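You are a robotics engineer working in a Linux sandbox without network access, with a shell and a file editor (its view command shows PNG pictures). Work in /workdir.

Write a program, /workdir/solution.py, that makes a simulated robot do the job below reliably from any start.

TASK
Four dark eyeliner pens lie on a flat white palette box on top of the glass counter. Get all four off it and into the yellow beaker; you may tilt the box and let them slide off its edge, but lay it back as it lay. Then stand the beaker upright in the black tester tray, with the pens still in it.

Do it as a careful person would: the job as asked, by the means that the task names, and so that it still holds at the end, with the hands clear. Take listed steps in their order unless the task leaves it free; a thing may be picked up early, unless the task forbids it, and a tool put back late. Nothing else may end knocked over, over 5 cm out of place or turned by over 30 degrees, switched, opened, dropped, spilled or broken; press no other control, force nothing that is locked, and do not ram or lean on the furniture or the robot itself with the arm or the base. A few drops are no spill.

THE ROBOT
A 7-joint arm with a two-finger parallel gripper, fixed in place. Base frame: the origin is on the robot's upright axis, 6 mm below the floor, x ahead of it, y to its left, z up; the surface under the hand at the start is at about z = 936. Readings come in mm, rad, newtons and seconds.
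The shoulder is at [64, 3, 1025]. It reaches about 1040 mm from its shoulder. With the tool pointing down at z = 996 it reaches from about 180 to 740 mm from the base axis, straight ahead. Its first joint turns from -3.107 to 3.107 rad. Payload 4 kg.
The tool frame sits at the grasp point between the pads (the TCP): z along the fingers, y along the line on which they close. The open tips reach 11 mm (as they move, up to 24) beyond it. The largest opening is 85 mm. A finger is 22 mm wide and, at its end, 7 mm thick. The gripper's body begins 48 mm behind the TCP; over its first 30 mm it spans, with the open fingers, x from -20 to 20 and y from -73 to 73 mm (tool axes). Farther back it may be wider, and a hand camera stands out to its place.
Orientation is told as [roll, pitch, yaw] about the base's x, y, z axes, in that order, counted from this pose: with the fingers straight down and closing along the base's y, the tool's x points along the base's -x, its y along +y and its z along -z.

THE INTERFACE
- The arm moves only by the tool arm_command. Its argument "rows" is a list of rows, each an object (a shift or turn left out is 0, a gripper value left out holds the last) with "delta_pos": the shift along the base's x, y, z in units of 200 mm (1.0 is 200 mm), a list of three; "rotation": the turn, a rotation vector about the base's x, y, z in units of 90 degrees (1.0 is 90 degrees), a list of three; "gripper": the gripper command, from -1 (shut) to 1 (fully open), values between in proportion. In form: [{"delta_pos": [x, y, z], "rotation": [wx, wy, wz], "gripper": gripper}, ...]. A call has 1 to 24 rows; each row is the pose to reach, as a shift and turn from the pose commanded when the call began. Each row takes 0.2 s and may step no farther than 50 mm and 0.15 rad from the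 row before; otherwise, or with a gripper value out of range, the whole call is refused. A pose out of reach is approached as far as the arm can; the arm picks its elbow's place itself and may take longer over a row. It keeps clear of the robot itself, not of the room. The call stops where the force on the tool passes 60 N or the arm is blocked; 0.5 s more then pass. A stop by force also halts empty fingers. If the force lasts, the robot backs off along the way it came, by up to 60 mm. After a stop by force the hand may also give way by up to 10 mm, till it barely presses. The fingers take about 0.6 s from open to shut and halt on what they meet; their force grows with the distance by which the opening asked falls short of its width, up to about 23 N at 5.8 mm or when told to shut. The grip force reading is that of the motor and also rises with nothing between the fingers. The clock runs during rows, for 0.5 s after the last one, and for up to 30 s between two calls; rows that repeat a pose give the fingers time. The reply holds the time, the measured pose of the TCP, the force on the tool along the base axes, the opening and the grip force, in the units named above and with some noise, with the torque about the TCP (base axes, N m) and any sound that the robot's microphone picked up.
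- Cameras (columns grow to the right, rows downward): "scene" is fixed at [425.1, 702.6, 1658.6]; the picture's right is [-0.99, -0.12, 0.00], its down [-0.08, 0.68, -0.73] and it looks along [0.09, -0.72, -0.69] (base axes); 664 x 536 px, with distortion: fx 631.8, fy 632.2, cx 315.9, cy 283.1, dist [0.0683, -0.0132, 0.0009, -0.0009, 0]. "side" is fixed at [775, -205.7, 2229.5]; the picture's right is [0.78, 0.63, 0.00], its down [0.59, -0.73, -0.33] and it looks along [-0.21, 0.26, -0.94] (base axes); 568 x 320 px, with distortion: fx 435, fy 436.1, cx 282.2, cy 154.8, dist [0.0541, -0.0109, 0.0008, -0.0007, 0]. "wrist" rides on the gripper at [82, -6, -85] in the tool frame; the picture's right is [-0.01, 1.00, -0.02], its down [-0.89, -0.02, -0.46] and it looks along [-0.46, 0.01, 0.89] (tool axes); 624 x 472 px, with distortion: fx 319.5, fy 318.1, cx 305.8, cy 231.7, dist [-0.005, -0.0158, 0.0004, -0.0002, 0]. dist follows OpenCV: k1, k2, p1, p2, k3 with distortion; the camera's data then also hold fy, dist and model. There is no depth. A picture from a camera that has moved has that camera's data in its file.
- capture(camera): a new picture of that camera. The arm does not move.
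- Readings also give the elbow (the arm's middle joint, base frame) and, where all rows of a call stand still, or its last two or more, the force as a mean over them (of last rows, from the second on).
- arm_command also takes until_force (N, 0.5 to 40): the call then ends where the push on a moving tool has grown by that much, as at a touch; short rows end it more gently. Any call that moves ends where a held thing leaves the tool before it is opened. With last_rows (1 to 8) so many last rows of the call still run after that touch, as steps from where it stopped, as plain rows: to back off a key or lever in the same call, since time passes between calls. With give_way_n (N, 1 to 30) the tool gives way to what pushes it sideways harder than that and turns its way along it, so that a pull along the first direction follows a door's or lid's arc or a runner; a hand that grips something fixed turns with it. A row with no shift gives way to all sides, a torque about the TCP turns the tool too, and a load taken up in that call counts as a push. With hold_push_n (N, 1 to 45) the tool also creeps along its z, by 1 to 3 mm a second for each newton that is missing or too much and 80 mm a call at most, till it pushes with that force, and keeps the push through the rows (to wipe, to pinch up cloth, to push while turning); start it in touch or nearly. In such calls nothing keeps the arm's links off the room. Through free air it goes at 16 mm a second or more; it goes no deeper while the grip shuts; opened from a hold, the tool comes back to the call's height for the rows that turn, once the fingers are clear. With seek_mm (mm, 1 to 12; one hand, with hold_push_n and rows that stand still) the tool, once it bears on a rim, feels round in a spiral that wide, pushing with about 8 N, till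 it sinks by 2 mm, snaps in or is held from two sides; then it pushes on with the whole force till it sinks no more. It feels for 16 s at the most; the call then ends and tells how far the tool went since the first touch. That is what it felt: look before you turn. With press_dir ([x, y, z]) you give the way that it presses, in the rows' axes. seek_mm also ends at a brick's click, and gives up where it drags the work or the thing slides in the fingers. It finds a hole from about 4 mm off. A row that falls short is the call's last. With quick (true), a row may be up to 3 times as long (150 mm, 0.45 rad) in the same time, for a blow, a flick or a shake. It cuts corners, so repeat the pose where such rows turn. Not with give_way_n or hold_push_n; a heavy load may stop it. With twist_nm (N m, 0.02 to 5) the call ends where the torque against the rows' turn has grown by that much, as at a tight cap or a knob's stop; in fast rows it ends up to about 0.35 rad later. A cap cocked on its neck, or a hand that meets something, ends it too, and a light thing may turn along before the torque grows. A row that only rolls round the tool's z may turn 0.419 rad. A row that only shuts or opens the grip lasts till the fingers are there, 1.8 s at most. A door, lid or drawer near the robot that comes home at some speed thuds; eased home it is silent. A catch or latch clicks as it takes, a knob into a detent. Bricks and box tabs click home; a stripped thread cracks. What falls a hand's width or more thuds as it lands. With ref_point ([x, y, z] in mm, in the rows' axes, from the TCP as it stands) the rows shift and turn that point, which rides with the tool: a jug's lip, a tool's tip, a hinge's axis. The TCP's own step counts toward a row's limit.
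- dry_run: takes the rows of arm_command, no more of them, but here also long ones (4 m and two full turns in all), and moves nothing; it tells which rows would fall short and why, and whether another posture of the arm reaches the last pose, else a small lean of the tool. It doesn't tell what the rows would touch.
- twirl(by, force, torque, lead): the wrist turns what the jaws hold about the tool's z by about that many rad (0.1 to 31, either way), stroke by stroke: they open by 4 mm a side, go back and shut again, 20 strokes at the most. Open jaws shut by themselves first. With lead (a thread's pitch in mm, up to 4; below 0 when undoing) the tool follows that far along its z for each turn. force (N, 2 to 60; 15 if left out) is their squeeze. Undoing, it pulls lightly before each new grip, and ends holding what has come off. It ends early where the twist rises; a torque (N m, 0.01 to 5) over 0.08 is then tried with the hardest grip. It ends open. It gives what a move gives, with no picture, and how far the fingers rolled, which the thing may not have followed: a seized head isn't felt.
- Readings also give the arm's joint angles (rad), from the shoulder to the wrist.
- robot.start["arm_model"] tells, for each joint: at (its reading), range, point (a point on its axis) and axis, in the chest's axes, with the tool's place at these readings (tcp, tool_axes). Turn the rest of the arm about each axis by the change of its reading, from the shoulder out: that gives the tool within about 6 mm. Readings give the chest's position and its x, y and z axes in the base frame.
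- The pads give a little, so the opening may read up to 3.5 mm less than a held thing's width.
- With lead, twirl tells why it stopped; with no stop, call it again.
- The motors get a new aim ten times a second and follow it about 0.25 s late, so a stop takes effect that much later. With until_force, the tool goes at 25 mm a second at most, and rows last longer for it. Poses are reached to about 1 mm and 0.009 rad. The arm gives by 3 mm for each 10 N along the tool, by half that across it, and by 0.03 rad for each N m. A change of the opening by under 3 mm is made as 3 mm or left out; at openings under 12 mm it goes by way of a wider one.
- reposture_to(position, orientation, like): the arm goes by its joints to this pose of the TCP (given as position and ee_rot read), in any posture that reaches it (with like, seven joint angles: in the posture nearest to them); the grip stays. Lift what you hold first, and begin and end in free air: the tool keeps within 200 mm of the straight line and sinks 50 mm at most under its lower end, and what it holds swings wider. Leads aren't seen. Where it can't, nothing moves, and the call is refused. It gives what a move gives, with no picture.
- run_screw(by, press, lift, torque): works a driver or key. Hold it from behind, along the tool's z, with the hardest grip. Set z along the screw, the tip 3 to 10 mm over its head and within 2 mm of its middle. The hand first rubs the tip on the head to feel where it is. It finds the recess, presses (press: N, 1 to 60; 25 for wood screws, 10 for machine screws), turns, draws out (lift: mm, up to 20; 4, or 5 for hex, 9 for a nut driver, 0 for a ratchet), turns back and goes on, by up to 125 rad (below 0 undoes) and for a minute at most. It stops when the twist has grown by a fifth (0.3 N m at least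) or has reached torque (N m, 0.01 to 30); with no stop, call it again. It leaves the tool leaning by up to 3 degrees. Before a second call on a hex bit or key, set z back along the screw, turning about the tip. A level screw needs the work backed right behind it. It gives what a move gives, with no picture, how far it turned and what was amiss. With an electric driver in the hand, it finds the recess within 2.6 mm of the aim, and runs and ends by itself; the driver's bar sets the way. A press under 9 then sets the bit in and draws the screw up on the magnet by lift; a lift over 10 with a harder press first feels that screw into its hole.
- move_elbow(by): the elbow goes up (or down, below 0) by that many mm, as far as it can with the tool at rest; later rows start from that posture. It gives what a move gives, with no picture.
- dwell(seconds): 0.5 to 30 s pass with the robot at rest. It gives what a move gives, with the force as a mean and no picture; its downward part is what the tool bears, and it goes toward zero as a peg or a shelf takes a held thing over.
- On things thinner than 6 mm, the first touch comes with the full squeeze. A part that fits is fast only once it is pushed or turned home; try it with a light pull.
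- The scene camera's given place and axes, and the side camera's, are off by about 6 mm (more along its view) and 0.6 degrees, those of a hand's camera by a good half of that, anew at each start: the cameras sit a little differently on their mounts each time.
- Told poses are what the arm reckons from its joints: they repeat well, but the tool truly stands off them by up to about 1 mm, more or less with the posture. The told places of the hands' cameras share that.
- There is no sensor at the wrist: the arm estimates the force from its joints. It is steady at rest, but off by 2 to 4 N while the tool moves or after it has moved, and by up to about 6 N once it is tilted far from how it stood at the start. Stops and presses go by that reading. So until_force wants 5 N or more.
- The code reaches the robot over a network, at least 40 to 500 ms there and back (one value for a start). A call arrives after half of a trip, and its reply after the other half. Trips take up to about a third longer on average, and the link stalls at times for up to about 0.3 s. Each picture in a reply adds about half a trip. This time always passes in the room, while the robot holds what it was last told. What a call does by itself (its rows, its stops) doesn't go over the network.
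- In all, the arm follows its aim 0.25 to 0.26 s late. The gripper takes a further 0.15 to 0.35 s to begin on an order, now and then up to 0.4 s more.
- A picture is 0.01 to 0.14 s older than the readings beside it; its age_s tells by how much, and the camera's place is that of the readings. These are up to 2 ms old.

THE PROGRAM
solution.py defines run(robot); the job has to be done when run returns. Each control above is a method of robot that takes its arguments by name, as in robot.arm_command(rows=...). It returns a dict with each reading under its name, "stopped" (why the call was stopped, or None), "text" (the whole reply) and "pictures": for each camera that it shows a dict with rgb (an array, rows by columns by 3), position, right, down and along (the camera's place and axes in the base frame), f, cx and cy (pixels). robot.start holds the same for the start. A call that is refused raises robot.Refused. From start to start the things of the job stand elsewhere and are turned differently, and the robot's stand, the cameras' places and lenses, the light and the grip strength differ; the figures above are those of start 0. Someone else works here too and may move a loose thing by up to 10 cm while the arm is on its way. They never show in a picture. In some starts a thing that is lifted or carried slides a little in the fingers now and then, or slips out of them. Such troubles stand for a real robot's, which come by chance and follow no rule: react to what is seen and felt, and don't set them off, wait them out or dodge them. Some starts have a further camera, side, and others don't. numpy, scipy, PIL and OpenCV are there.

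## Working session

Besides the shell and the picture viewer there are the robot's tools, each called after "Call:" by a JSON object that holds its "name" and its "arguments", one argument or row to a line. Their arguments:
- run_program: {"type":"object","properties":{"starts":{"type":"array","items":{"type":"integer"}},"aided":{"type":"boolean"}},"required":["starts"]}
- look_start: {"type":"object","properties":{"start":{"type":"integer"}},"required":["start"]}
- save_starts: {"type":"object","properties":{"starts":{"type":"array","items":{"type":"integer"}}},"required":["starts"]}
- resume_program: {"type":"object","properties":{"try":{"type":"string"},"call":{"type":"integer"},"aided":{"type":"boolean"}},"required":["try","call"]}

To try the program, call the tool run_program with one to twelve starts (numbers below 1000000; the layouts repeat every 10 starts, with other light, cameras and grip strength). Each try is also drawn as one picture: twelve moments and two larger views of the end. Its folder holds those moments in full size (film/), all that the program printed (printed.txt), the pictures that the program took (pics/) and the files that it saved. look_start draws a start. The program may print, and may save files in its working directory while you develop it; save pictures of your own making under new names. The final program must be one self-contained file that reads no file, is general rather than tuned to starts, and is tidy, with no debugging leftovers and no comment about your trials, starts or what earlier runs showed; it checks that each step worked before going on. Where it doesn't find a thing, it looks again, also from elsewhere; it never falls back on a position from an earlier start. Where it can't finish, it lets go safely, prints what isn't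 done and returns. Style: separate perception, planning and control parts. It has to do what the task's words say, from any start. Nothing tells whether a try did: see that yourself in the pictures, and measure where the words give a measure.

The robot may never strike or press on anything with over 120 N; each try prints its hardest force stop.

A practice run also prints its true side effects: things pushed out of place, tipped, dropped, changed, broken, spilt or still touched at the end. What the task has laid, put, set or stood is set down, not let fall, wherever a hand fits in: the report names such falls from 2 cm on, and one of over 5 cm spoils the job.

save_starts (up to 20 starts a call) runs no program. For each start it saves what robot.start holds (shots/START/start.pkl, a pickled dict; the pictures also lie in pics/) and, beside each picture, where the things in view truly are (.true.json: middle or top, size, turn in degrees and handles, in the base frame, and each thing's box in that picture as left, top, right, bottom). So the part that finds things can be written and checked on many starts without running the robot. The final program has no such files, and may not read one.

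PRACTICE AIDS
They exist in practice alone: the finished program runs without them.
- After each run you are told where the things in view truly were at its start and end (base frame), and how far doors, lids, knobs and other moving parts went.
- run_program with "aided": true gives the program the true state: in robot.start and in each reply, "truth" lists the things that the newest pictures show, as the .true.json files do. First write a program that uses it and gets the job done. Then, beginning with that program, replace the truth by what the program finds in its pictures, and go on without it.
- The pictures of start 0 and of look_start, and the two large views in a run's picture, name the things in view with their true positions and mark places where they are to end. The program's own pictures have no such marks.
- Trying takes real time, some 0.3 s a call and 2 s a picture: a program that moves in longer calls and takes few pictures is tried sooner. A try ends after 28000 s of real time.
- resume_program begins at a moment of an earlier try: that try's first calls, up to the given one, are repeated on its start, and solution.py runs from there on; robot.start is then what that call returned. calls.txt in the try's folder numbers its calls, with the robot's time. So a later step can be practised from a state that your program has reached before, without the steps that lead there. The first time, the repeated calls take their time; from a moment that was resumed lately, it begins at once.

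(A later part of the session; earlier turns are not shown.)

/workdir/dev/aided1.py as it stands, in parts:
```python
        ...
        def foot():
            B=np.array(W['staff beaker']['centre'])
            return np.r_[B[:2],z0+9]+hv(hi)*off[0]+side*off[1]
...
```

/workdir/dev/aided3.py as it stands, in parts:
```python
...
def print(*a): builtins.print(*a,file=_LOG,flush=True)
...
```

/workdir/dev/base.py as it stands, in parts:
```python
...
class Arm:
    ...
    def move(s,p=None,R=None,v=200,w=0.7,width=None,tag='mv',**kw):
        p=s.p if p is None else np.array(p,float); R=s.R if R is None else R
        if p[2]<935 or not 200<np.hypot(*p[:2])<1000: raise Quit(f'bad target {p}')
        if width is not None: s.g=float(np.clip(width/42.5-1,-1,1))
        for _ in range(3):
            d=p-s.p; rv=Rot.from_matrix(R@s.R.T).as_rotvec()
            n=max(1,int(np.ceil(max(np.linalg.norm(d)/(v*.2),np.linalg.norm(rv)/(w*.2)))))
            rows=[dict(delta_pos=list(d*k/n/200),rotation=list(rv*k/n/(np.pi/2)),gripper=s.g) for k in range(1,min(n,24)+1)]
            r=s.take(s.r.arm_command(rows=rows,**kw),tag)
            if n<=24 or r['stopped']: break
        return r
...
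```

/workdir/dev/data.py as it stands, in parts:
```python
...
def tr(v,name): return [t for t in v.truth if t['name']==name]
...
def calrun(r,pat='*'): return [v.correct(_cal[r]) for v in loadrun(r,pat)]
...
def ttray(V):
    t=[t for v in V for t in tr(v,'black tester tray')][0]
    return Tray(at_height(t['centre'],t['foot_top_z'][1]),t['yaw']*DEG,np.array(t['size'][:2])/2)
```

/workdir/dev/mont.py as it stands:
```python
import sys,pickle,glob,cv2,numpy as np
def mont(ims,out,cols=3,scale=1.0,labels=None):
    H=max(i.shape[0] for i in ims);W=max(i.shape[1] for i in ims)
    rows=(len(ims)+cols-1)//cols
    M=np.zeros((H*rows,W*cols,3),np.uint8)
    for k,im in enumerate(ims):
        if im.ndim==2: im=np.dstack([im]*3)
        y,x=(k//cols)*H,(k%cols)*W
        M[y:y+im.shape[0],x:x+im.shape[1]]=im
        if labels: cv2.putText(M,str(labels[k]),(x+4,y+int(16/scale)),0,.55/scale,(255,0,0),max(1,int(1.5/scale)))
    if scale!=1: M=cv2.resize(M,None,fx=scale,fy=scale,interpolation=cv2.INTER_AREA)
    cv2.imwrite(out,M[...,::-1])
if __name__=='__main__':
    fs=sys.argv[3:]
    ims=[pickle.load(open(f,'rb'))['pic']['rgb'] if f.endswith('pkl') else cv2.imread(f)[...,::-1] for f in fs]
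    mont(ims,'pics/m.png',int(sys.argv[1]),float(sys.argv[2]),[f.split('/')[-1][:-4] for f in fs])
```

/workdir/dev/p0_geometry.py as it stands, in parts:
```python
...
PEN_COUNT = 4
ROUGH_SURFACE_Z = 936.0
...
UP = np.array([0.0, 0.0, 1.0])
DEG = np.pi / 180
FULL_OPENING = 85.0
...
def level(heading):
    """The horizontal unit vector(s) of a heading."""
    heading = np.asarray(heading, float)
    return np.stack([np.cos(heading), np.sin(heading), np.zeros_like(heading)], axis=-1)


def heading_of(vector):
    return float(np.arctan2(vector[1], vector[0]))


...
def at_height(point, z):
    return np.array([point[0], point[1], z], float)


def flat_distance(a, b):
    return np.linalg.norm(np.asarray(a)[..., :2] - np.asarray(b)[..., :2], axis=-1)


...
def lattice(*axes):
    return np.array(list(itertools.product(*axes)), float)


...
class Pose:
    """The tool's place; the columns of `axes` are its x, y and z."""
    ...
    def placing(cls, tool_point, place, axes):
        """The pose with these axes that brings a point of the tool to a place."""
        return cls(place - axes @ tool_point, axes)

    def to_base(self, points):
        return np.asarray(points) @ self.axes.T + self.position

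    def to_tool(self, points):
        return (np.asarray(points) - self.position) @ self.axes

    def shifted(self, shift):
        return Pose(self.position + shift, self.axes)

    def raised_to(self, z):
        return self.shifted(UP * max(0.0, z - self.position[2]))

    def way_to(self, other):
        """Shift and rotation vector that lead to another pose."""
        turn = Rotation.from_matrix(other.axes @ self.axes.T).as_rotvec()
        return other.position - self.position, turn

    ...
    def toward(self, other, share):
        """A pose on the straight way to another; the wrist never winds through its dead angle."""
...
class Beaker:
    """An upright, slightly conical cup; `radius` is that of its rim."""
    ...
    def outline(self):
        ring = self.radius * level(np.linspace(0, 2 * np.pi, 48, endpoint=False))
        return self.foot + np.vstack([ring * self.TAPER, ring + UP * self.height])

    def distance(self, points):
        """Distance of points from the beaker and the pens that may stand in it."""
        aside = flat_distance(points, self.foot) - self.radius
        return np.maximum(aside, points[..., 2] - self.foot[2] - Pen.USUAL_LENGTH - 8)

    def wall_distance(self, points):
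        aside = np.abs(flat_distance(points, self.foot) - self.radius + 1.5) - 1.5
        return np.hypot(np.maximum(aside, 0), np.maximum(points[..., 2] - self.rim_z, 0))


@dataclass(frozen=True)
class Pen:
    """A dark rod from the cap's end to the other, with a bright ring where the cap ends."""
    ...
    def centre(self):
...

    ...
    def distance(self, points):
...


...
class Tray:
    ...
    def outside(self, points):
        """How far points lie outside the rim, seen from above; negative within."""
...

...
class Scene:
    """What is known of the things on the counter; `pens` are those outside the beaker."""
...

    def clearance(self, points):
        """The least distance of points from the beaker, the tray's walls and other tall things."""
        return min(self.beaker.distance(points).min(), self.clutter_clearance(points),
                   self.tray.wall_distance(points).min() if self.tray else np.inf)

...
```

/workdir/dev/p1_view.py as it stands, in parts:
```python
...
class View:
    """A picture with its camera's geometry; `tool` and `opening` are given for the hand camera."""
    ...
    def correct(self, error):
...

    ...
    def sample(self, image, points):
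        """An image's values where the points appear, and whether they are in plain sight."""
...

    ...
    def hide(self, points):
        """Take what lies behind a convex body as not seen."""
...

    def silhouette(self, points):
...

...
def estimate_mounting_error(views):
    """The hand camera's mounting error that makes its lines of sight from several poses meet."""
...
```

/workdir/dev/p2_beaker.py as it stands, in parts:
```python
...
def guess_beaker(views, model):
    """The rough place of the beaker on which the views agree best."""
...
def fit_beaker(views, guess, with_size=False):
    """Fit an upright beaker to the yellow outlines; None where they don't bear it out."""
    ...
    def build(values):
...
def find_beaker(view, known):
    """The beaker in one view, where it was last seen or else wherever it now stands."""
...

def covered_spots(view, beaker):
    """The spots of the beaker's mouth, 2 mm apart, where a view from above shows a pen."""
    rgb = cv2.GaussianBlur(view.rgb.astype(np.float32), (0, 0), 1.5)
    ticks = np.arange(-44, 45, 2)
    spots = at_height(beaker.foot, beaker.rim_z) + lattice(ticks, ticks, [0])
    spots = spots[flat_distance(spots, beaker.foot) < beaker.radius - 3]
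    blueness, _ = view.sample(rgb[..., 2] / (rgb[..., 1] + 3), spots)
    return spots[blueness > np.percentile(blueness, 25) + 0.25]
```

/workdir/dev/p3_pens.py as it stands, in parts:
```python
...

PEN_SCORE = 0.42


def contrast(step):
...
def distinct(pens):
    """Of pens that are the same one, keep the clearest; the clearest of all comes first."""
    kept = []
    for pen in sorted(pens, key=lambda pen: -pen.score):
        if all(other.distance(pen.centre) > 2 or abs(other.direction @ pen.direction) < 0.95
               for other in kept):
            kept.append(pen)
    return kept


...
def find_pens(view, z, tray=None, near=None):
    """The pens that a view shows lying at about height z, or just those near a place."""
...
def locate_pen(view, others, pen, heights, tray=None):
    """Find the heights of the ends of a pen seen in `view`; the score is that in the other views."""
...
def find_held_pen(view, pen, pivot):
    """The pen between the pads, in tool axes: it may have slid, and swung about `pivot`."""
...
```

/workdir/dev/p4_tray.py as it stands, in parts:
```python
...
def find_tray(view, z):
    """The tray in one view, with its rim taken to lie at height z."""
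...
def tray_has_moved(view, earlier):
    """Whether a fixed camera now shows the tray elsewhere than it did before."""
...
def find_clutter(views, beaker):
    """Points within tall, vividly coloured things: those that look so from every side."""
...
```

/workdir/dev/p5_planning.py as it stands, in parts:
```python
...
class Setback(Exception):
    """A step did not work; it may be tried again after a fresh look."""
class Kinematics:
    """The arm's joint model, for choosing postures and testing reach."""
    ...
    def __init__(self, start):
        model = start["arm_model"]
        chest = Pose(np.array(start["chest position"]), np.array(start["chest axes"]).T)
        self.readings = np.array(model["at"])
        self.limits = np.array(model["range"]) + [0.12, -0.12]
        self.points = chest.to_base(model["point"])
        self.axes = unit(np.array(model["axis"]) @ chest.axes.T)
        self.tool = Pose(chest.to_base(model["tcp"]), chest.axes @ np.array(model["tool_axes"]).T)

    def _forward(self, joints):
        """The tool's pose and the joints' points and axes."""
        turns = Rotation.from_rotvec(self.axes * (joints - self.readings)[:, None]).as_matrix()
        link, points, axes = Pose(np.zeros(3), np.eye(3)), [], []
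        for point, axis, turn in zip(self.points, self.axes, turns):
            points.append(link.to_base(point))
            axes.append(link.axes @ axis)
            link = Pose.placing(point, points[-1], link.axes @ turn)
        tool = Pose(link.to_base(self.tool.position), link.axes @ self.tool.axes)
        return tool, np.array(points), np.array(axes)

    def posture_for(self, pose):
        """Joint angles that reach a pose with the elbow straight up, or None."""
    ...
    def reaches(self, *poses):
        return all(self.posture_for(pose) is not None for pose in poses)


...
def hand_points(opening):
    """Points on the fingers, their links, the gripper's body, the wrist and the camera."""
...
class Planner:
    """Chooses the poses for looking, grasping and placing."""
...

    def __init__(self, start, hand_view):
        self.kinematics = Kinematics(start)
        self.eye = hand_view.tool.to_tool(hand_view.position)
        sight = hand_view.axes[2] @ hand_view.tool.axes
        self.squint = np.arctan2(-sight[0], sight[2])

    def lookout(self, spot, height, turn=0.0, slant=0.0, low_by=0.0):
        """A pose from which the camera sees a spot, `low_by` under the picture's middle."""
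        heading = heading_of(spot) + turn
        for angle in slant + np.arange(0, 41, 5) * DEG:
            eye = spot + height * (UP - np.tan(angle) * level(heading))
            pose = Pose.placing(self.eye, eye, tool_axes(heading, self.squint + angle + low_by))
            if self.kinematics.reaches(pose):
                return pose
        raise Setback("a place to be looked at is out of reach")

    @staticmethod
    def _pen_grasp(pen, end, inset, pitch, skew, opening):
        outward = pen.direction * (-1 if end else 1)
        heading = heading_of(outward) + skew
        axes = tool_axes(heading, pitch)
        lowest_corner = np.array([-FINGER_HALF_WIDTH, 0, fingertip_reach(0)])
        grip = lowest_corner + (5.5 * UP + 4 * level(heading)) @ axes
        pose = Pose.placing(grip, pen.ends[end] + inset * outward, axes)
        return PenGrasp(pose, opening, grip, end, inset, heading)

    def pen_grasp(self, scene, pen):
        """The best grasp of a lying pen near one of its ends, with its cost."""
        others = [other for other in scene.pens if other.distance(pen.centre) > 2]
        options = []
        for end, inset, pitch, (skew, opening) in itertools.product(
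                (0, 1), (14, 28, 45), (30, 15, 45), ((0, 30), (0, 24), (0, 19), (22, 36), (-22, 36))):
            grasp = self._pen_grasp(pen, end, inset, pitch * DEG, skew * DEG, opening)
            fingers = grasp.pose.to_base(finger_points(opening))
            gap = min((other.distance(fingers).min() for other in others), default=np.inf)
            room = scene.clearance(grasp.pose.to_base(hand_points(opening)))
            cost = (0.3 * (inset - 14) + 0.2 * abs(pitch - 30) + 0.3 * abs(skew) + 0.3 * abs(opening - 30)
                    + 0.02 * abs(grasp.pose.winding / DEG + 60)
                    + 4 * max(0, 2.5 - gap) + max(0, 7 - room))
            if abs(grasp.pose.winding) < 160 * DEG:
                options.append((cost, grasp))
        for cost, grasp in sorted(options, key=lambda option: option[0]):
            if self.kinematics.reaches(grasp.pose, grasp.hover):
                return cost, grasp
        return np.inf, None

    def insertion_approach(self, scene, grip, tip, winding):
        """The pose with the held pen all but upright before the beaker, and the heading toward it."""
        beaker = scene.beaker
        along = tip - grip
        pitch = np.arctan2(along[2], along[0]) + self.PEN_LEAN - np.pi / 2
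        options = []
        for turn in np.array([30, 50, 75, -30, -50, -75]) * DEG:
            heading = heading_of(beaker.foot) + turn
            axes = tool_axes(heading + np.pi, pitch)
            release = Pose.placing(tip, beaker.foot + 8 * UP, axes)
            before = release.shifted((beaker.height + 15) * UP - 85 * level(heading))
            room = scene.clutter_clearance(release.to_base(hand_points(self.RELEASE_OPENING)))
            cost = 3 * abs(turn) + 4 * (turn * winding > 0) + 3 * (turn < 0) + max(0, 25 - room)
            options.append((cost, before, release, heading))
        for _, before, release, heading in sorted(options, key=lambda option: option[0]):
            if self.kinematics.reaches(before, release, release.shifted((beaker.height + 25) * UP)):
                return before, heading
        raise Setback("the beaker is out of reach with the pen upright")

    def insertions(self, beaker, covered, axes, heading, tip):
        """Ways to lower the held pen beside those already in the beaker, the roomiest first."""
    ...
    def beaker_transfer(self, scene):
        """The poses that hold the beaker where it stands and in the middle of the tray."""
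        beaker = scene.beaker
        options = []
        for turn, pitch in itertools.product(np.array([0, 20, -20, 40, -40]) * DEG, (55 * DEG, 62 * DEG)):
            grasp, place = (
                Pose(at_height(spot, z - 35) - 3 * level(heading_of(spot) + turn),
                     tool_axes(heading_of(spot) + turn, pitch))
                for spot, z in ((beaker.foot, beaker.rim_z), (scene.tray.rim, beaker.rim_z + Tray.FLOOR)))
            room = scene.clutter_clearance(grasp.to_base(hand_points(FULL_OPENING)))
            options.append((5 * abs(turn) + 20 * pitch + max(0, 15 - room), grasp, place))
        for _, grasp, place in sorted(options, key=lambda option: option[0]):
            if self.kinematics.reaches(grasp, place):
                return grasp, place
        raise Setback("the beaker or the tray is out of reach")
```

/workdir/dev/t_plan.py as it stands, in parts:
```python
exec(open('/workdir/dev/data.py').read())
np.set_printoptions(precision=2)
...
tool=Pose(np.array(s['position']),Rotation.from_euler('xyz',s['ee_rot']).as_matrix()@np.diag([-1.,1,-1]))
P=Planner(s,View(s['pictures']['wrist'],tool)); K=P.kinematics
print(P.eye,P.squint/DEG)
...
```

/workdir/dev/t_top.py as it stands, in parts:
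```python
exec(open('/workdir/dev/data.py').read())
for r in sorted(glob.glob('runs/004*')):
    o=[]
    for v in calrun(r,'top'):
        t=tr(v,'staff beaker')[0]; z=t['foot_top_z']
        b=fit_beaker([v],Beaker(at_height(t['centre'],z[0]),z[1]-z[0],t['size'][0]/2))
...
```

```bash
cd /workdir; python3 - <<'EOF'
p='/workdir/dev/p5_planning.py'; s=open(p).read()
s=s.replace('''np.array(model["tool_axes"]).T)

''','''np.array(model["tool_axes"]).T)
        self.shoulder, elbow, wrist = self.points[[1, 3, 5]]
        self.span = np.linalg.norm(elbow - self.shoulder) + np.linalg.norm(wrist - elbow) - 10
        self.wrist = self.tool.to_tool(wrist)

    def drawn_in(self, pose):
        """The pose, drawn toward the robot as far as the arm's span demands."""
        arm = pose.to_base(self.wrist) - self.shoulder
        excess = np.hypot(*arm[:2]) - np.sqrt(max(self.span ** 2 - arm[2] ** 2, 0))
        return pose.shifted(-excess * level(heading_of(arm))) if excess > 0 else pose

''',1)
s=s.replace("return all(self.posture_for(pose) is not None for pose in poses)","return all(self.drawn_in(pose) is pose and self.posture_for(pose) is not None for pose in poses)")
s=s.replace("(55 * DEG, 62 * DEG))","np.array([55, 45, 62]) * DEG)").replace("20 * pitch + max","20 * abs(pitch - 52 * DEG) + max")
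open(p,'w').write(s)
EOF
cat > dev/p6_control.py <<'EOF'
# ======================================================================================
# Control
# ======================================================================================

class Arm:
    """Moves the hand, works the gripper and takes pictures."""
    ROW_TIME = 0.2
    ROW_TURN = 0.125
    ROWS_PER_CALL = 20
    AXES_AT_ZERO = np.diag([-1.0, 1.0, -1.0])

    def __init__(self, robot):
        self.robot = robot
        self.kinematics = Kinematics(robot.start)
        self.mounting_error = np.zeros(6)
        self.asked_opening = FULL_OPENING
        self._note(robot.start)

    def _note(self, reply):
        axes = Rotation.from_euler("xyz", reply["ee_rot"]).as_matrix() @ self.AXES_AT_ZERO
        self.pose = Pose(np.array(reply["position"], float), axes)
        self.joints = np.array(reply["joint angles"], float)
        self.opening = reply["gripper_width"]
        self.stopped = reply["stopped"]

    def view_of(self, camera, picture):
        if camera == "wrist":
            return View(picture, self.pose, self.opening).correct(self.mounting_error)
        return View(picture)

    def look(self, camera="wrist"):
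        return self.view_of(camera, self.robot.capture(camera=camera)["pictures"][camera])

    def _run(self, poses, **options):
        gripper = float(np.clip(2 * self.asked_opening / FULL_OPENING - 1, -1, 1))
        ways = [self.pose.way_to(pose) for pose in poses]
        rows = [{"delta_pos": (shift / 200).tolist(), "rotation": (turn / (np.pi / 2)).tolist(),
                 "gripper": gripper} for shift, turn in ways]
        self._note(self.robot.arm_command(rows=rows, **options))

    def _path(self, target, speed):
        """One pose for each row, easing in and out."""
        def at(shares):
            return [self.kinematics.drawn_in(self.pose.toward(target, share)) for share in shares]

        probes = at(np.linspace(0, 1, 13))
        steps = np.linalg.norm([a.way_to(b) for a, b in zip(probes, probes[1:])], axis=2)
        count = int(np.ceil(len(steps) * (steps / [speed * self.ROW_TIME, self.ROW_TURN]).max()))
        paces = np.r_[0.5, np.ones(max(count - 1, 0)), 0.5]
        return at(np.cumsum(paces) / paces.sum())

    def is_at(self, target):
        shift, turn = self.pose.way_to(self.kinematics.drawn_in(target))
        return np.linalg.norm(shift) < 4 and np.linalg.norm(turn) < 0.04

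    def feel_toward(self, target, speed, force):
        """Move till the hand touches something; tells whether it did."""
        self._follow(self._path(target, speed), until_force=force)
        return self.stopped is not None

    def _follow(self, path, **options):
        for first in range(0, len(path), self.ROWS_PER_CALL):
            part = path[first:first + self.ROWS_PER_CALL]
            self._run(part, **options)
            if self.stopped or not self.is_at(part[-1]):
                return

    def move(self, target, speed=200, opening=None):
        """Move through free air."""
        if opening is not None:
            self.asked_opening = opening
        for _ in range(3):
            self._follow(self._path(target, speed))
            if self.stopped:
                raise Setback(f"the arm stopped ({self.stopped})")
            if self.is_at(target):
                return
        raise Setback("the arm fell short of its aim")

    def rise(self, z, speed=200):
        if self.pose.position[2] < z - 10:
            self.move(self.pose.raised_to(z), speed)

    def travel(self, target, safe_z, opening=None):
        """Go up to a safe height, across, and down."""
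        self.rise(safe_z)
        self.move(target.raised_to(safe_z), opening=opening)
        if not self.is_at(target):
            self.move(target)

    def take_posture(self, target):
        """Go to a pose by the joints, to end with the elbow up and the wrist unwound."""
        joints = self.kinematics.posture_for(target)
        if self.is_at(target) and np.abs(joints - self.joints)[:4].max() < 0.35:
            return
        angles = Rotation.from_matrix(target.axes @ self.AXES_AT_ZERO).as_euler("xyz")
        self._note(self.robot.reposture_to(position=target.position.tolist(),
                                           orientation=angles.tolist(), like=joints.tolist()))

    def grip(self, opening):
        self.asked_opening = opening
        self._run([self.pose] * 3)

    def holds(self, least, most):
        return self.asked_opening == 0 and least < self.opening < most


EOF
cat > dev/p7_job.py <<'EOF'
# ======================================================================================
# The job
# ======================================================================================

PEN_WIDTHS = (9.0, 16.0)
BEAKER_WIDTHS = (55.0, 82.0)


class Job:
    """Carries out the task step by step, looking again before and after each step."""
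    MOST_STEPS = 24
    TRAVEL_HEIGHT = 160.0

    def __init__(self, robot):
        self.arm = Arm(robot)
        self.first_views = {camera: self.arm.view_of(camera, picture)
                            for camera, picture in robot.start["pictures"].items()}
        self.fixed_cameras = [camera for camera in self.first_views if camera != "wrist"]
        self.planner = Planner(self.arm.kinematics, self.first_views["wrist"])
        self.scene = None
        self.stowed = 0
        self.covered = np.zeros((0, 3))
        self.pen_last_seen = None
        self.false_pens = []
        self.searched = False
        self.beaker_placed = False

    # ---- the course of the job ----

    def carry_out(self):
        for _ in range(self.MOST_STEPS):
            try:
                if not self.take_next_step():
                    break
            except (Setback, self.arm.robot.Refused) as setback:
                print(f"Setback: {setback}")
        self.withdraw()
        self.report()

    def take_next_step(self):
        """Do what is next to be done; tells whether there was anything."""
        if self.scene is None:
            self.survey()
        else:
            self.look_into_beaker()
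        if self.stowed < PEN_COUNT and not self.scene.pens and not self.searched:
            self.search_for_pens()
        if self.scene.pens:
            self.stow_pen()
        elif not self.check_beaker_in_tray():
            self.move_beaker()
        else:
            return self.check_counter()
        return True

    def withdraw(self):
        try:
            self.arm.grip(max(self.arm.asked_opening, self.arm.opening + 12))
            self.arm.rise(self.safe_z)
        except (Setback, self.arm.robot.Refused) as setback:
            print(f"The hand could not be taken clear: {setback}")

    def report(self):
        if self.stowed < PEN_COUNT:
            print(f"Not done: only {self.stowed} of {PEN_COUNT} pens are known to be in the beaker.")
        if not self.beaker_placed:
            print("Not done: the beaker was not seen standing in the tray.")
        if self.stowed >= PEN_COUNT and self.beaker_placed:
            print("Done: the pens are in the beaker, and the beaker stands in the tray.")

    # ---- looking ----

    @property
    def safe_z(self):
        return (self.scene.surface_z if self.scene else ROUGH_SURFACE_Z) + self.TRAVEL_HEIGHT

    def look_from(self, pose):
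        self.arm.travel(pose, self.safe_z, FULL_OPENING)
        return self.arm.look()

    def look_at(self, place, height, **how):
        spot = at_height(place, self.safe_z - self.TRAVEL_HEIGHT)
        return self.look_from(self.planner.lookout(spot, height, **how))

    def sweep(self, centre, height):
        """Views of the counter at and round a place."""
        ahead, aside = level(heading_of(centre) + np.array([0, np.pi / 2]))
        for step in (0 * ahead, ahead, -aside, aside, -ahead, ahead - aside, ahead + aside):
            place = centre + 150 * step
            if 330 < np.hypot(*place[:2]) < 900:
                yield self.look_at(place, height)

    def spot_beaker(self, model):
        """The beaker's rough place, from the fixed cameras or else by looking round."""
        beaker = guess_beaker([self.arm.look(camera) for camera in self.fixed_cameras], model)
        if beaker is None:
            middle = at_height([600, 200], model.foot[2])
            self.arm.rise(self.safe_z + 80)
            self.arm.take_posture(self.planner.lookout(middle, 400))
            guesses = (guess_beaker([view], model) for view in self.sweep(middle, 400))
            beaker = next((guess for guess in guesses if guess is not None), None)
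        if beaker is None:
            raise Setback("no upright beaker is to be seen")
        return beaker

    def survey(self):
        """Look from several sides, true up the hand camera, and measure the things."""
        rough = self.spot_beaker(Beaker(ROUGH_SURFACE_Z * UP))
        inward = -level(heading_of(rough.foot))
        self.arm.take_posture(self.planner.lookout(rough.foot + 170 * inward, 400))
        views = [self.arm.look()]
        views += [self.look_at(rough.foot + 90 * inward, 340, turn=turn * DEG, slant=24 * DEG)
                  for turn in (-50, 50)]
        views.append(self.look_from(self.planner.over_beaker(rough)))
        self.arm.mounting_error = estimate_mounting_error(views + [self.first_views["wrist"]])
        for view in views:
            view.correct(self.arm.mounting_error)
        beaker = fit_beaker(views, guess_beaker(views, rough) or rough, with_size=True)
        if beaker is None:
            raise Setback("the beaker could not be measured")
        clutter = find_clutter(views + list(self.first_views.values()), beaker)
        self.scene = Scene(beaker.foot[2], beaker, clutter=clutter)
        self.scene.tray = self.tray_in(views)
        self.scene.pens = self.pens_in(views[0])
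        self.pen_last_seen = beaker.foot + 250 * inward

    def look_into_beaker(self):
        """Place the beaker from straight above and see where pens stand in it."""
        for _ in range(4):
            known = self.scene.beaker
            pose = self.planner.over_beaker(known)
            self.arm.travel(pose, self.safe_z, FULL_OPENING)
            self.arm.take_posture(pose)
            view = self.arm.look()
            found = find_beaker(view, known)
            self.scene.beaker = found or self.spot_beaker(known)
            if found is not None and flat_distance(found.foot, known.foot) < 15:
                self.covered = covered_spots(view, found)
                return
        raise Setback("the beaker could not be placed from above")

    def tray_in(self, views):
        trays = (find_tray(view, self.scene.surface_z + Tray.DEPTH) for view in views)
        return next((tray for tray in trays if tray is not None), None)

    def pens_in(self, view):
        """The clearest pens outside the beaker, no more than may be there."""
        scene = self.scene
        pens = find_pens(view.hide(scene.beaker.outline()), scene.surface_z + 18, scene.tray)
        pens = [pen for pen in pens if np.hypot(*pen.centre[:2]) < 900
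                and sum(pen.distance(place) < 10 for place in self.false_pens) < 2]
        clear = sum(pen.score > CLEAR_PEN_SCORE for pen in pens)
        return pens[:max(clear, PEN_COUNT - self.stowed)]

    def search_for_pens(self):
        best = []
        for view in self.sweep(self.pen_last_seen, 300):
            best = distinct(best + self.pens_in(view))[:PEN_COUNT - self.stowed]
            if best and best[0].score > CLEAR_PEN_SCORE:
                break
        self.scene.pens = best
        self.searched = not best

    def check_counter(self):
        """Tells whether any pen is still to be seen outside the beaker."""
        self.scene.pens = self.pens_in(self.look_at(self.pen_last_seen, 340))
        self.stowed = min(self.stowed, PEN_COUNT - len(self.scene.pens))
        return bool(self.scene.pens)

    # ---- the pens ----

    def stow_pen(self):
        pen, grasp = self.aim_at_pen()
        held = self.pick_pen(pen, grasp)
        try:
            self.insert_pen(held, grasp)
        finally:
            if self.arm.holds(*PEN_WIDTHS):
                self.lay_pen_back(grasp)

    def choose_pen(self):
        """The pen that is easiest to take; of equals, the one nearest the beaker."""
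        options = [(*self.planner.pen_grasp(self.scene, pen), pen) for pen in self.scene.pens]
        options = [(cost + 0.02 * flat_distance(pen.centre, self.scene.beaker.foot), pen, grasp)
                   for cost, grasp, pen in options if grasp is not None]
        if not options:
            self.dismiss(*self.scene.pens)
            raise Setback("no pen in view is within reach")
        return min(options, key=lambda option: option[0])[1:]

    def dismiss(self, *pens):
        self.false_pens += [pen.centre for pen in pens]
        self.scene.pens = self.scene.pens_other_than(*pens)

    def aim_at_pen(self):
        """Choose a pen and place it exactly, by two close views."""
        scene = self.scene
        pen, grasp = self.choose_pen()
        from_aside = self.look_from(self.planner.beside_pen(pen, grasp))
        scene.pens = self.pens_in(from_aside)
        if len(scene.pens_other_than(pen)) == len(scene.pens):
            self.dismiss(pen)
        pen, grasp = self.choose_pen()
        self.pen_last_seen = pen.centre
        from_above = self.look_from(self.planner.over_pen(scene, pen, grasp))
        heights = scene.surface_z + np.array([-20, 50])
        located = distinct([locate_pen(from_above, [from_aside], seen, heights, scene.tray)
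                            for seen in find_pens(from_above, pen.centre[2], scene.tray, near=pen.centre)])
        located = [seen for seen in located if seen.score > PEN_SCORE and seen.centre[2] > scene.surface_z - 4]
        exact = min(located, key=lambda seen: flat_distance(seen.centre, pen.centre), default=None)
        if exact is not None:
            scene.pens = located + scene.pens_other_than(*located)
            _, grasp = self.planner.pen_grasp(scene, exact)
        if exact is None or grasp is None:
            self.dismiss(pen)
            raise Setback("a closer look did not show a pen that can be taken")
        return exact, grasp

    def pick_pen(self, pen, grasp):
        """Lower the fingertips to what the pen lies on, shut them and lift; gives the pen as held."""
        arm = self.arm
        if np.linalg.norm(arm.pose.way_to(grasp.hover)[1]) > 20 * DEG:
            arm.travel(grasp.hover, self.safe_z, grasp.opening)
        else:
            arm.move(grasp.hover, opening=grasp.opening)
        arm.move(grasp.pose.shifted(16 * UP), speed=80)
        if arm.feel_toward(grasp.pose.shifted(-8 * UP), speed=15, force=5):
            arm.move(arm.pose.shifted(1.0 * UP))
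        arm.grip(0)
        self.scene.pens = self.scene.pens_other_than(pen)
        if not arm.holds(*PEN_WIDTHS):
            arm.grip(max(grasp.opening, arm.opening + 6))
            raise Setback("the fingers did not close on a pen")
        return grasp.held(pen)

    def insert_pen(self, held, grasp):
        arm, scene, planner = self.arm, self.scene, self.planner
        arm.move(arm.pose.shifted(40 * UP), speed=80)
        for _ in range(3):
            tip = held.ends[1 - grasp.end]
            before, heading = planner.insertion_approach(scene, grasp.grip, tip, arm.pose.winding)
            self.require_pen()
            arm.travel(before, self.safe_z - 20)
            view = arm.look()
            held = self.held_pen_in(view, held, grasp)
            if self.beaker_has_stayed(view) and np.linalg.norm(held.ends[1 - grasp.end] - tip) < 9:
                if self.lower_pen(held.ends[1 - grasp.end], heading):
                    return
        raise Setback("the pen found no way into the beaker")

    def require_pen(self):
        if not self.arm.holds(*PEN_WIDTHS):
            raise Setback("the pen slipped out of the fingers")

    def held_pen_in(self, view, expected, grasp):
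        self.require_pen()
        seen = find_held_pen(view, expected, grasp.grip)
        return seen if seen.score > 0.55 and np.abs(seen.ends - expected.ends).max() > 5 else expected

    def beaker_has_stayed(self, view):
        """Check on the beaker's place in a view, and follow it if it has been moved."""
        known = self.scene.beaker
        found = find_beaker(view, known) or self.spot_beaker(known)
        if flat_distance(found.foot, known.foot) < 9:
            return True
        self.covered = self.covered + found.foot - known.foot
        self.scene.beaker = found
        return False

    def lower_pen(self, tip, heading):
        """Lower the upright pen into the beaker and let go; tells whether that was done."""
        arm, beaker = self.arm, self.scene.beaker
        ways = self.planner.insertions(beaker, self.covered, arm.pose.axes, heading, tip)
        for way in itertools.islice(ways, 4):
            arm.move(way.above, speed=120)
            arm.feel_toward(way.release, speed=50, force=6)
            if not arm.holds(*PEN_WIDTHS):
                self.account_for_dropped_pen()
                return True
            found = fit_beaker([arm.look()], beaker)
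            in_place = found is not None and flat_distance(found.foot, beaker.foot) < 14
            if in_place and arm.pose.position[2] < way.release.position[2] + 22:
                arm.grip(self.planner.RELEASE_OPENING)
                self.stowed += 1
                arm.move(arm.pose.shifted(25 * UP - 40 * arm.pose.axes[:, 2]), speed=80)
                return True
            arm.move(way.above, speed=80)
            if not in_place:
                break
        return False

    def account_for_dropped_pen(self):
        """See whether a pen that slipped over the beaker's mouth has fallen in."""
        before = len(self.covered)
        self.pen_last_seen = self.scene.beaker.foot - 80 * level(heading_of(self.scene.beaker.foot))
        self.look_into_beaker()
        if len(self.covered) < before + 25:
            raise Setback("the pen slipped out over the beaker and is not seen in it")
        self.stowed += 1

    def lay_pen_back(self, grasp):
        arm = self.arm
        arm.travel(grasp.hover, self.safe_z + 70)
        arm.feel_toward(grasp.pose, speed=20, force=5)
        arm.grip(grasp.opening)

    # ---- the beaker ----

    def check_beaker_in_tray(self):
        """Place the tray from straight above; tells whether the beaker stands well within it."""
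        scene = self.scene
        for _ in range(3):
            place = scene.tray.rim if scene.tray else (scene.beaker.foot + self.pen_last_seen) / 2
            scene.tray = self.tray_in(self.sweep(place, 330))
            if scene.tray is not None and flat_distance(scene.tray.rim, place) < 50:
                margin = scene.beaker.radius + Tray.WALL
                self.beaker_placed = scene.tray.outside(scene.beaker.foot) < -margin
                return self.beaker_placed
        raise Setback("the tray is not to be seen")

    def move_beaker(self):
        arm, scene = self.arm, self.scene
        watched = self.watch_tray()
        grasp, place = self.grasp_beaker()
        lift = (scene.surface_z + Tray.DEPTH + 16 - scene.beaker.foot[2]) * UP
        try:
            arm.move(grasp.shifted(lift), speed=60)
            arm.move(place.raised_to(arm.pose.position[2]), speed=100)
            if any(tray_has_moved(arm.look(camera), tray) for camera, tray in watched):
                raise Setback("the tray has been moved")
            self.set_beaker_down(place)
            scene.beaker = replace(scene.beaker, foot=at_height(scene.tray.rim, scene.surface_z + Tray.FLOOR))
        finally:
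            if arm.holds(*BEAKER_WIDTHS):
                arm.move(arm.pose.raised_to(grasp.position[2] + lift[2]), speed=60)
                arm.move(grasp.shifted(lift), speed=100)
                arm.feel_toward(grasp.shifted(-4 * UP), speed=20, force=6)
            arm.grip(FULL_OPENING)
            arm.move(arm.pose.shifted(-90 * arm.pose.axes[:, 2]), speed=70)

    def watch_tray(self):
        """The tray as each fixed camera sees it, since the held beaker will hide it from the hand."""
        rim = self.scene.tray.rim
        self.look_into_beaker()
        seen = [(camera, find_tray(self.arm.look(camera), rim[2])) for camera in self.fixed_cameras]
        return [(camera, tray) for camera, tray in seen if tray and flat_distance(tray.rim, rim) < 40]

    def grasp_beaker(self):
        """Put the fingers round the beaker and shut them; gives the poses for here and for the tray."""
        arm = self.arm
        for _ in range(3):
            grasp, place = self.planner.beaker_transfer(self.scene)
            before = grasp.shifted(-90 * grasp.axes[:, 2])
            arm.travel(before, self.safe_z, FULL_OPENING)
            if not self.beaker_has_stayed(arm.look()):
                break
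            arm.feel_toward(grasp, speed=40, force=7)
            if np.linalg.norm(arm.pose.position - grasp.position) < 6 and is_between_fingers(arm.look(), self.scene.beaker):
                arm.grip(0)
                if arm.holds(*BEAKER_WIDTHS):
                    return grasp, place
                arm.grip(FULL_OPENING)
            arm.move(before, speed=70)
            break
        raise Setback("the beaker was not where the fingers went for it")

    def set_beaker_down(self, place):
        arm = self.arm
        touched = arm.feel_toward(place.shifted(-9 * UP), speed=18, force=6)
        if not arm.holds(*BEAKER_WIDTHS):
            raise Setback("the beaker slipped out of the fingers")
        if not touched or arm.pose.position[2] > place.position[2] + 16:
            raise Setback("the beaker did not come to rest at the height of the tray's floor")
        arm.move(arm.pose.shifted(1.0 * UP))
        arm.grip(FULL_OPENING)


def run(robot):
    Job(robot).carry_out()
EOF
python3 - <<'EOF'
p='/workdir/dev/p7_job.py'; s=open(p).read()
a=s.index("        for _ in range(3):\n            grasp, place = self.planner.beaker_transfer"); b=s.index('        raise Setback("the beaker was not where')
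s=s[:a]+'''        grasp, place = self.planner.beaker_transfer(self.scene)
        before = grasp.shifted(-90 * grasp.axes[:, 2])
        arm.travel(before, self.safe_z, FULL_OPENING)
        if self.beaker_has_stayed(arm.look()):
            arm.feel_toward(grasp, speed=40, force=7)
            arrived = np.linalg.norm(arm.pose.position - grasp.position) < 6
            if arrived and fills_outline(arm.look(), self.scene.beaker):
                arm.grip(0)
                if arm.holds(*BEAKER_WIDTHS):
                    return grasp, place
                arm.grip(FULL_OPENING)
            arm.move(before, speed=70)
'''+s[b:]
open(p,'w').write(s)

p='/workdir/dev/p5_planning.py'; s=open(p).read()
s=s.replace('''    def __init__(self, start, hand_view):
        self.kinematics = Kinematics(start)''','''    def __init__(self, kinematics, hand_view):
        self.kinematics = kinematics''')
s=s.replace('''    @staticmethod
    def _pen_grasp''','''    def over_beaker(self, beaker):
        return self.lookout(beaker.foot, 290, low_by=11 * DEG)

    def beside_pen(self, pen, grasp):
        """A view of a pen and its neighbours from the robot's side of it."""
        aside = level(grasp.heading + np.pi / 2)
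        eye = pen.centre + 265 * UP - 90 * aside * np.copysign(1, aside @ pen.centre)
        return Pose.placing(self.eye, eye, grasp.pose.axes)

    def over_pen(self, scene, pen, grasp):
        """A view from right above a pen, as close as the open hand may come."""
        for height in range(190, 280, 20):
            pose = Pose.placing(self.eye, pen.centre + height * UP - 25 * level(grasp.heading), grasp.pose.axes)
            if scene.clearance(pose.to_base(hand_points(FULL_OPENING))) > 12:
                break
        return pose

    @staticmethod
    def _pen_grasp''')
s=s.replace("[other for other in scene.pens if other.distance(pen.centre) > 2]","scene.pens_other_than(pen)")
s=s.replace("(scene.tray.rim, beaker.rim_z + Tray.FLOOR)))","(scene.tray.rim, rim_in_tray)))").replace('''        beaker = scene.beaker
        options = []
        for turn, pitch''','''        beaker = scene.beaker
        rim_in_tray = scene.surface_z + Tray.FLOOR + beaker.height
        options = []
        for turn, pitch''')
open(p,'w').write(s)

p='/workdir/dev/p0_geometry.py'; s=open(p).read()
s=s.replace('''    def clearance(self, points):''','''    def pens_other_than(self, *pens):
        return [known for known in self.pens if not any(known.is_same(pen) for pen in pens)]

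    def clearance(self, points):''')
s=s.replace('''- self.radius


@dataclass(frozen=True)
class Tray''','''- self.radius

    def is_same(self, other):
        """Whether two sightings are of one pen; their heights may be guesses."""
        return (abs(self.direction @ other.direction) > 0.95
                and self.distance(at_height(other.centre, self.centre[2])) < 3)


@dataclass(frozen=True)
class Tray''')
open(p,'w').write(s)
p='/workdir/dev/p3_pens.py'; s=open(p).read()
s=s.replace('''        if all(other.distance(pen.centre) > 2 or abs(other.direction @ pen.direction) < 0.95
               for other in kept):''','''        if not any(other.is_same(pen) for other in kept):''')
s=s.replace("PEN_SCORE = 0.42\n","PEN_SCORE = 0.42\nCLEAR_PEN_SCORE = 0.6\n")
open(p,'w').write(s)
p='/workdir/dev/p2_beaker.py'; s=open(p).read()
s=s.replace('''def covered_spots''','''def outline_match(view, beaker):
    """How well the yellow in a close view agrees with the beaker's expected outline, 0 to 1."""
    yellow = cv2.morphologyEx((view.yellowness > 0.3).astype(np.uint8), cv2.MORPH_OPEN, np.ones((11, 11))) > 0
    inside = view.silhouette(beaker.outline()) & (view.clear > 0)
    return (yellow & inside).sum() / max(yellow.sum(), 0.25 * inside.sum(), 1)


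def covered_spots''')
open(p,'w').write(s)
EOF
cat > dev/t_around.py <<'EOF'
exec(open('/workdir/dev/data.py').read())
np.set_printoptions(precision=2)
for r in sorted(glob.glob('runs/004*')):
    v=calrun(r,'around')[0]; V=calrun(r)
    t=tr(v,'staff beaker')[0]; z=t['foot_top_z']
    b=Beaker(at_height(t['centre'],z[0]),z[1]-z[0],t['size'][0]/2-1)
    f=fit_beaker([v],b)
    print(r[-7:],None if f is None else f.foot-b.foot,np.array([outline_match(v,replace(b,foot=b.foot+d*level(heading_of(b.foot)+a*DEG))) for d,a in ((0,0),(6,0),(6,180),(15,0),(15,180),(25,180),(15,90))]))
EOF
python3 dev/t_around.py
```

```text
_start0 None [0.62 0.6  0.59 0.47 0.53 0.47 0.45]
start11 [-0.69 -2.15  0.  ] [0.64 0.53 0.6  0.41 0.53 0.45 0.44]
start12 None [0.6  0.61 0.56 0.47 0.5  0.44 0.47]
start19 None [0.68 0.65 0.66 0.48 0.62 0.56 0.45]
_start3 None [0.54 0.52 0.51 0.33 0.47 0.43 0.38]
_start4 [ 1.95 -0.04  0.  ] [0.66 0.6  0.58 0.5  0.46 0.33 0.43]
_start5 [ 0.77 -0.86  0.  ] [0.62 0.62 0.55 0.6  0.45 0.36 0.5 ]
_start6 [ 1.75 -0.5   0.  ] [0.63 0.58 0.59 0.39 0.51 0.43 0.43]
_start7 None [0.58 0.48 0.54 0.36 0.48 0.41 0.32]
_start8 None [0.4  0.41 0.36 0.28 0.29 0.24 0.23]
```

```bash
cd /workdir; python3 - <<'EOF'
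p='/workdir/dev/p2_beaker.py'; s=open(p).read()
a=s.index('def outline_match'); b=s.index('def covered_spots')
s=s[:a]+'''def rim_offset(view, beaker):
    """How far from its expected place a close view from above shows the rim; inf if not at all."""
    shifts = lattice(np.arange(-30, 31, 2), np.arange(-30, 31, 2), [-4, 0, 4])
    ring = level(np.linspace(0, 2 * np.pi, 60, endpoint=False))[:, None] * (beaker.radius + np.array([[-3], [3]]))
    yellow, _ = view.sample((view.yellowness > 0.3).astype(np.float32),
                            at_height(beaker.foot, beaker.rim_z) + shifts[:, None, None] + ring)
    scores = (yellow[..., 0] - yellow[..., 1]).mean(axis=1)
    if scores.max() < 0.3:
        return np.inf
    return float(np.hypot(*shifts[scores > 0.95 * scores.max()].mean(axis=0)[:2]))


'''+s[b:]
open(p,'w').write(s)
p='/workdir/dev/p7_job.py'; s=open(p).read()
s=s.replace("fills_outline(arm.look(), self.scene.beaker)","rim_offset(arm.look(), self.scene.beaker) < 9")
open(p,'w').write(s)
EOF
sed -i 's/outline_match/rim_offset/; s/(15,90))/(15,90),(70,90),(70,0))/' dev/t_around.py; python3 dev/t_around.py
cat > dev/trace.py <<'EOF'


# ---- DEV TRACE (not part of the final program) ----
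import pickle, builtins, time, traceback
_LOG = open('log.txt', 'w'); _N = [0, 0]
np.set_printoptions(precision=1, suppress=True, linewidth=250)
def _log(*a): builtins.print(*a, file=_LOG, flush=True)
def print(*a): builtins.print(*[str(x)[:110] for x in a]); _log('!!', *a)
def _fmt(x):
    if isinstance(x, Pose): return f'Pose{x.position}w{x.winding/DEG:.0f}'
    if isinstance(x, Pen): return f'Pen{x.ends.ravel()}L{x.length:.0f}s{x.score:.2f}'
    if isinstance(x, Beaker): return f'Beaker{x.foot}h{x.height:.1f}r{x.radius:.1f}'
    if isinstance(x, Tray): return f'Tray{x.rim}s{x.score:.2f}'
    if isinstance(x, PenGrasp): return f'Grasp({_fmt(x.pose)} o{x.opening} e{x.end} i{x.inset} p{np.linalg.norm(x.pose.swing)/DEG:.0f})'
    if isinstance(x, (list, tuple)): return '[' + ', '.join(map(_fmt, x)) + ']'
    return str(x)
def _wrap(f, name):
    def g(*a, **k):
        r = f(*a, **k); _log(' =', name, _fmt(r)); return r
    return g
for _n in 'estimate_mounting_error find_beaker find_held_pen find_tray rim_offset locate_pen fit_beaker'.split(): globals()[_n] = _wrap(globals()[_n], _n)
for _n in 'spot_beaker pens_in aim_at_pen pick_pen lower_pen check_beaker_in_tray grasp_beaker'.split(): setattr(Job, _n, _wrap(getattr(Job, _n), _n))
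_cs = covered_spots
def covered_spots(v, b):
    r = _cs(v, b); _log(' = covered', len(r)); return r
_ft = Arm.feel_toward
def _feel(self, target, speed, force):
    r = _ft(self, target, speed, force); _log(' = feel', r, self.pose.position - target.position); return r
Arm.feel_toward = _feel
_note0 = Arm._note
def _note(self, r):
    _note0(self, r); _N[1] += 1
    extra = {k: v for k, v in r.items() if k not in self.robot.start and k[:6] not in ('joints', 'mean f')}
    _log(f'#{_N[1] - 1} t{r["t"]}', _fmt(self.pose), 'q', self.joints, 'F', r['contact_force'], 'w', self.opening, (r['stopped'] or '')[:70], extra or '')
    if _N[1] > 500 or r['t'] > 1500: raise RuntimeError('dev budget')
Arm._note = _note
def _look(self, camera='wrist'):
    r = self.robot.capture(camera=camera); pic = r['pictures'][camera]; _N[1] += 1
    tag = [f.name for f in traceback.extract_stack() if not f.name.startswith(('_', '<', 'look_at', 'look_from', 'sweep', 'tray_in')) and f.name != 'g'][-1]
    pickle.dump(dict(pic=pic, truth=r.get('truth'), p=self.pose.position, R=self.pose.axes, w=self.opening, err=self.mounting_error), open(f'c{_N[0]:02d}_{tag}.pkl', 'wb'))
    _log(f'#{_N[1] - 1} look c{_N[0]:02d}', tag, camera); _N[0] += 1
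    return self.view_of(camera, pic)
Arm.look = _look
EOF
cat > dev/build.sh <<'EOF'
#!/bin/bash
# build.sh [final]
cd /workdir; cat dev/p[0-9]*.py > solution.py
[ "$1" = final ] || cat dev/trace.py >> solution.py
python3 -m pyflakes solution.py 2>/dev/null | head; python3 -m py_compile solution.py
EOF
chmod +x dev/build.sh; dev/build.sh
```

```text
_start0 None [ 1.58  7.8   4.74 15.98 13.67 24.04 15.18   inf   inf]
start11 [-0.69 -2.15  0.  ] [ 2.69  9.01  3.33 17.78 12.83 22.28 16.49   inf   inf]
start12 None [ 0.8   6.1   6.26 16.12 14.06 25.27 14.8    inf   inf]
start19 None [ 0.    6.32  5.34 16.45 14.56 24.45 15.69   inf   inf]
_start3 None [ 1.49  5.83  7.28 13.74 15.85 25.75 15.22   inf   inf]
_start4 [ 1.95 -0.04  0.  ] [ 1.41  6.96  4.67 16.01 14.04 24.19 17.03   inf   inf]
_start5 [ 0.77 -0.86  0.  ] [ 2.24  4.74  8.25 13.34 15.3  25.5  16.16   inf   inf]
_start6 [ 1.75 -0.5   0.  ] [ 0.71  6.29  6.5  15.21 15.06 25.5  14.76   inf   inf]
_start7 None [ 1.41  7.62  4.85 15.56 14.13 24.04 15.3    inf   inf]
_start8 None [ 1.    6.26  6.08 15.23 14.76 25.1  16.16   inf   inf]
```

Call:
{"name": "run_program", "arguments": {
  "starts": [1,5]
}}

```text
start 1: the program ran to its end; ended at 260 s after 144 calls; force stops 0; side effects: none; picture: runs/006_start1/film.png
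truly, at the start (base frame, mm): eyeliner middle [450.0, 137.0, 949.0], turned -139.0 degrees; staff beaker middle [700.0, 325.0, 973.0], turned 165.0 degrees; eyeliner middle [477.0, 160.0, 948.0], turned -139.0 degrees; eyeliner middle [504.0, 184.0, 948.0], turned -139.0 degrees; eyeliner middle [531.0, 207.0, 947.0], turned -139.0 degrees; tester tray top [651.0, 27.0, 929.0], turned -133.0 degrees; eyeshadow palette box middle [490.0, 172.0, 934.0], turned -139.0 degrees
truly, at the end (base frame, mm): eyeliner middle [668.0, 31.0, 989.0], turned 98.0 degrees; staff beaker middle [652.0, 27.0, 976.0], turned 144.0 degrees; eyeliner middle [655.0, 34.0, 987.0], turned 95.0 degrees; eyeliner middle [643.0, 38.0, 988.0], turned 95.0 degrees; eyeliner middle [628.0, 34.0, 992.0], turned 96.0 degrees; tester tray top [651.0, 27.0, 929.0], turned -133.0 degrees; eyeshadow palette box middle [490.0, 172.0, 934.0], turned -139.0 degrees; eyeshadow palette box middle [588.0, 104.0, 895.0], turned -139.0 degrees; black tester tray middle [651.0, 27.0, 939.0], turned -133.0 degrees; price gun trigger middle [568.0, 460.0, 944.0], turned to -0.0 degrees (shut 0.0, open 16.0); eyeshadow palette box middle [725.0, 221.0, 895.0], turned -139.0 degrees; price gun middle [543.0, 494.0, 983.0], turned -54.0 degrees; emery board middle [760.0, -38.0, 926.0], turned -126.0 degrees; face powder box middle [683.0, 534.0, 977.0], turned -49.0 degrees; emery board middle [755.0, -64.0, 928.0], turned -112.0 degrees; emery board middle [774.0, -55.0, 926.0], turned -129.0 degrees
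truly, parts that move: price gun trigger turns from 0 (shut) to 16 (open) degrees: -0 at the start, -0 to -0 on the way, -0 at the end; brush drawer slides from 0 (shut) to 304 (open) mm: 0 at the start, 0 to 0 on the way, 0 at the end
Setback: the fingers did not close on a pen
Done: the pens are in the beaker, and the beaker stands in the tray.

start 5: the program ran to its end; ended at 278 s after 129 calls; force stops 0; side effects: none; picture: runs/006_start5/film.png
truly, at the start (base frame, mm): eyeliner middle [420.0, 134.0, 954.0], turned -141.0 degrees; staff beaker middle [730.0, 174.0, 979.0], turned 82.0 degrees; eyeliner middle [448.0, 157.0, 953.0], turned -141.0 degrees; eyeliner middle [477.0, 180.0, 953.0], turned -141.0 degrees; eyeliner middle [509.0, 206.0, 952.0], turned -141.0 degrees; tester tray top [606.0, 35.0, 934.0], turned -126.0 degrees; eyeshadow palette box middle [458.0, 174.0, 939.0], turned -141.0 degrees; black tester tray middle [606.0, 35.0, 943.0], turned -126.0 degrees; eyeshadow palette box middle [552.0, 105.0, 901.0], turned -141.0 degrees; emery board middle [687.0, -36.0, 931.0], turned 47.0 degrees
truly, at the end (base frame, mm): eyeliner middle [606.0, 37.0, 990.0], turned 102.0 degrees; staff beaker middle [606.0, 36.0, 983.0], turned 75.0 degrees; eyeliner middle [617.0, 26.0, 988.0], turned 129.0 degrees; eyeliner middle [620.0, 39.0, 989.0], turned 94.0 degrees; eyeliner middle [606.0, 53.0, 990.0], turned -174.0 degrees; tester tray top [606.0, 35.0, 934.0], turned -126.0 degrees; eyeshadow palette box middle [458.0, 174.0, 939.0], turned -141.0 degrees; eyeshadow palette box middle [552.0, 105.0, 901.0], turned -141.0 degrees; black tester tray middle [606.0, 35.0, 943.0], turned -126.0 degrees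; price gun middle [450.0, 496.0, 988.0], turned -7.0 degrees; emery board middle [687.0, -36.0, 931.0], turned 47.0 degrees; eyeshadow palette box middle [692.0, 218.0, 900.0], turned -141.0 degrees; price gun trigger middle [493.0, 491.0, 949.0], turned to -0.0 degrees (shut 0.0, open 16.0); emery board middle [717.0, -46.0, 931.0], turned -125.0 degrees
truly, parts that move: price gun trigger turns from 0 (shut) to 16 (open) degrees: -0 at the start, -0 to -0 on the way, -0 at the end; brush drawer slides from 0 (shut) to 304 (open) mm: 0 at the start, 0 to 0 on the way, 0 at the end
Done: the pens are in the beaker, and the beaker stands in the tray.
```

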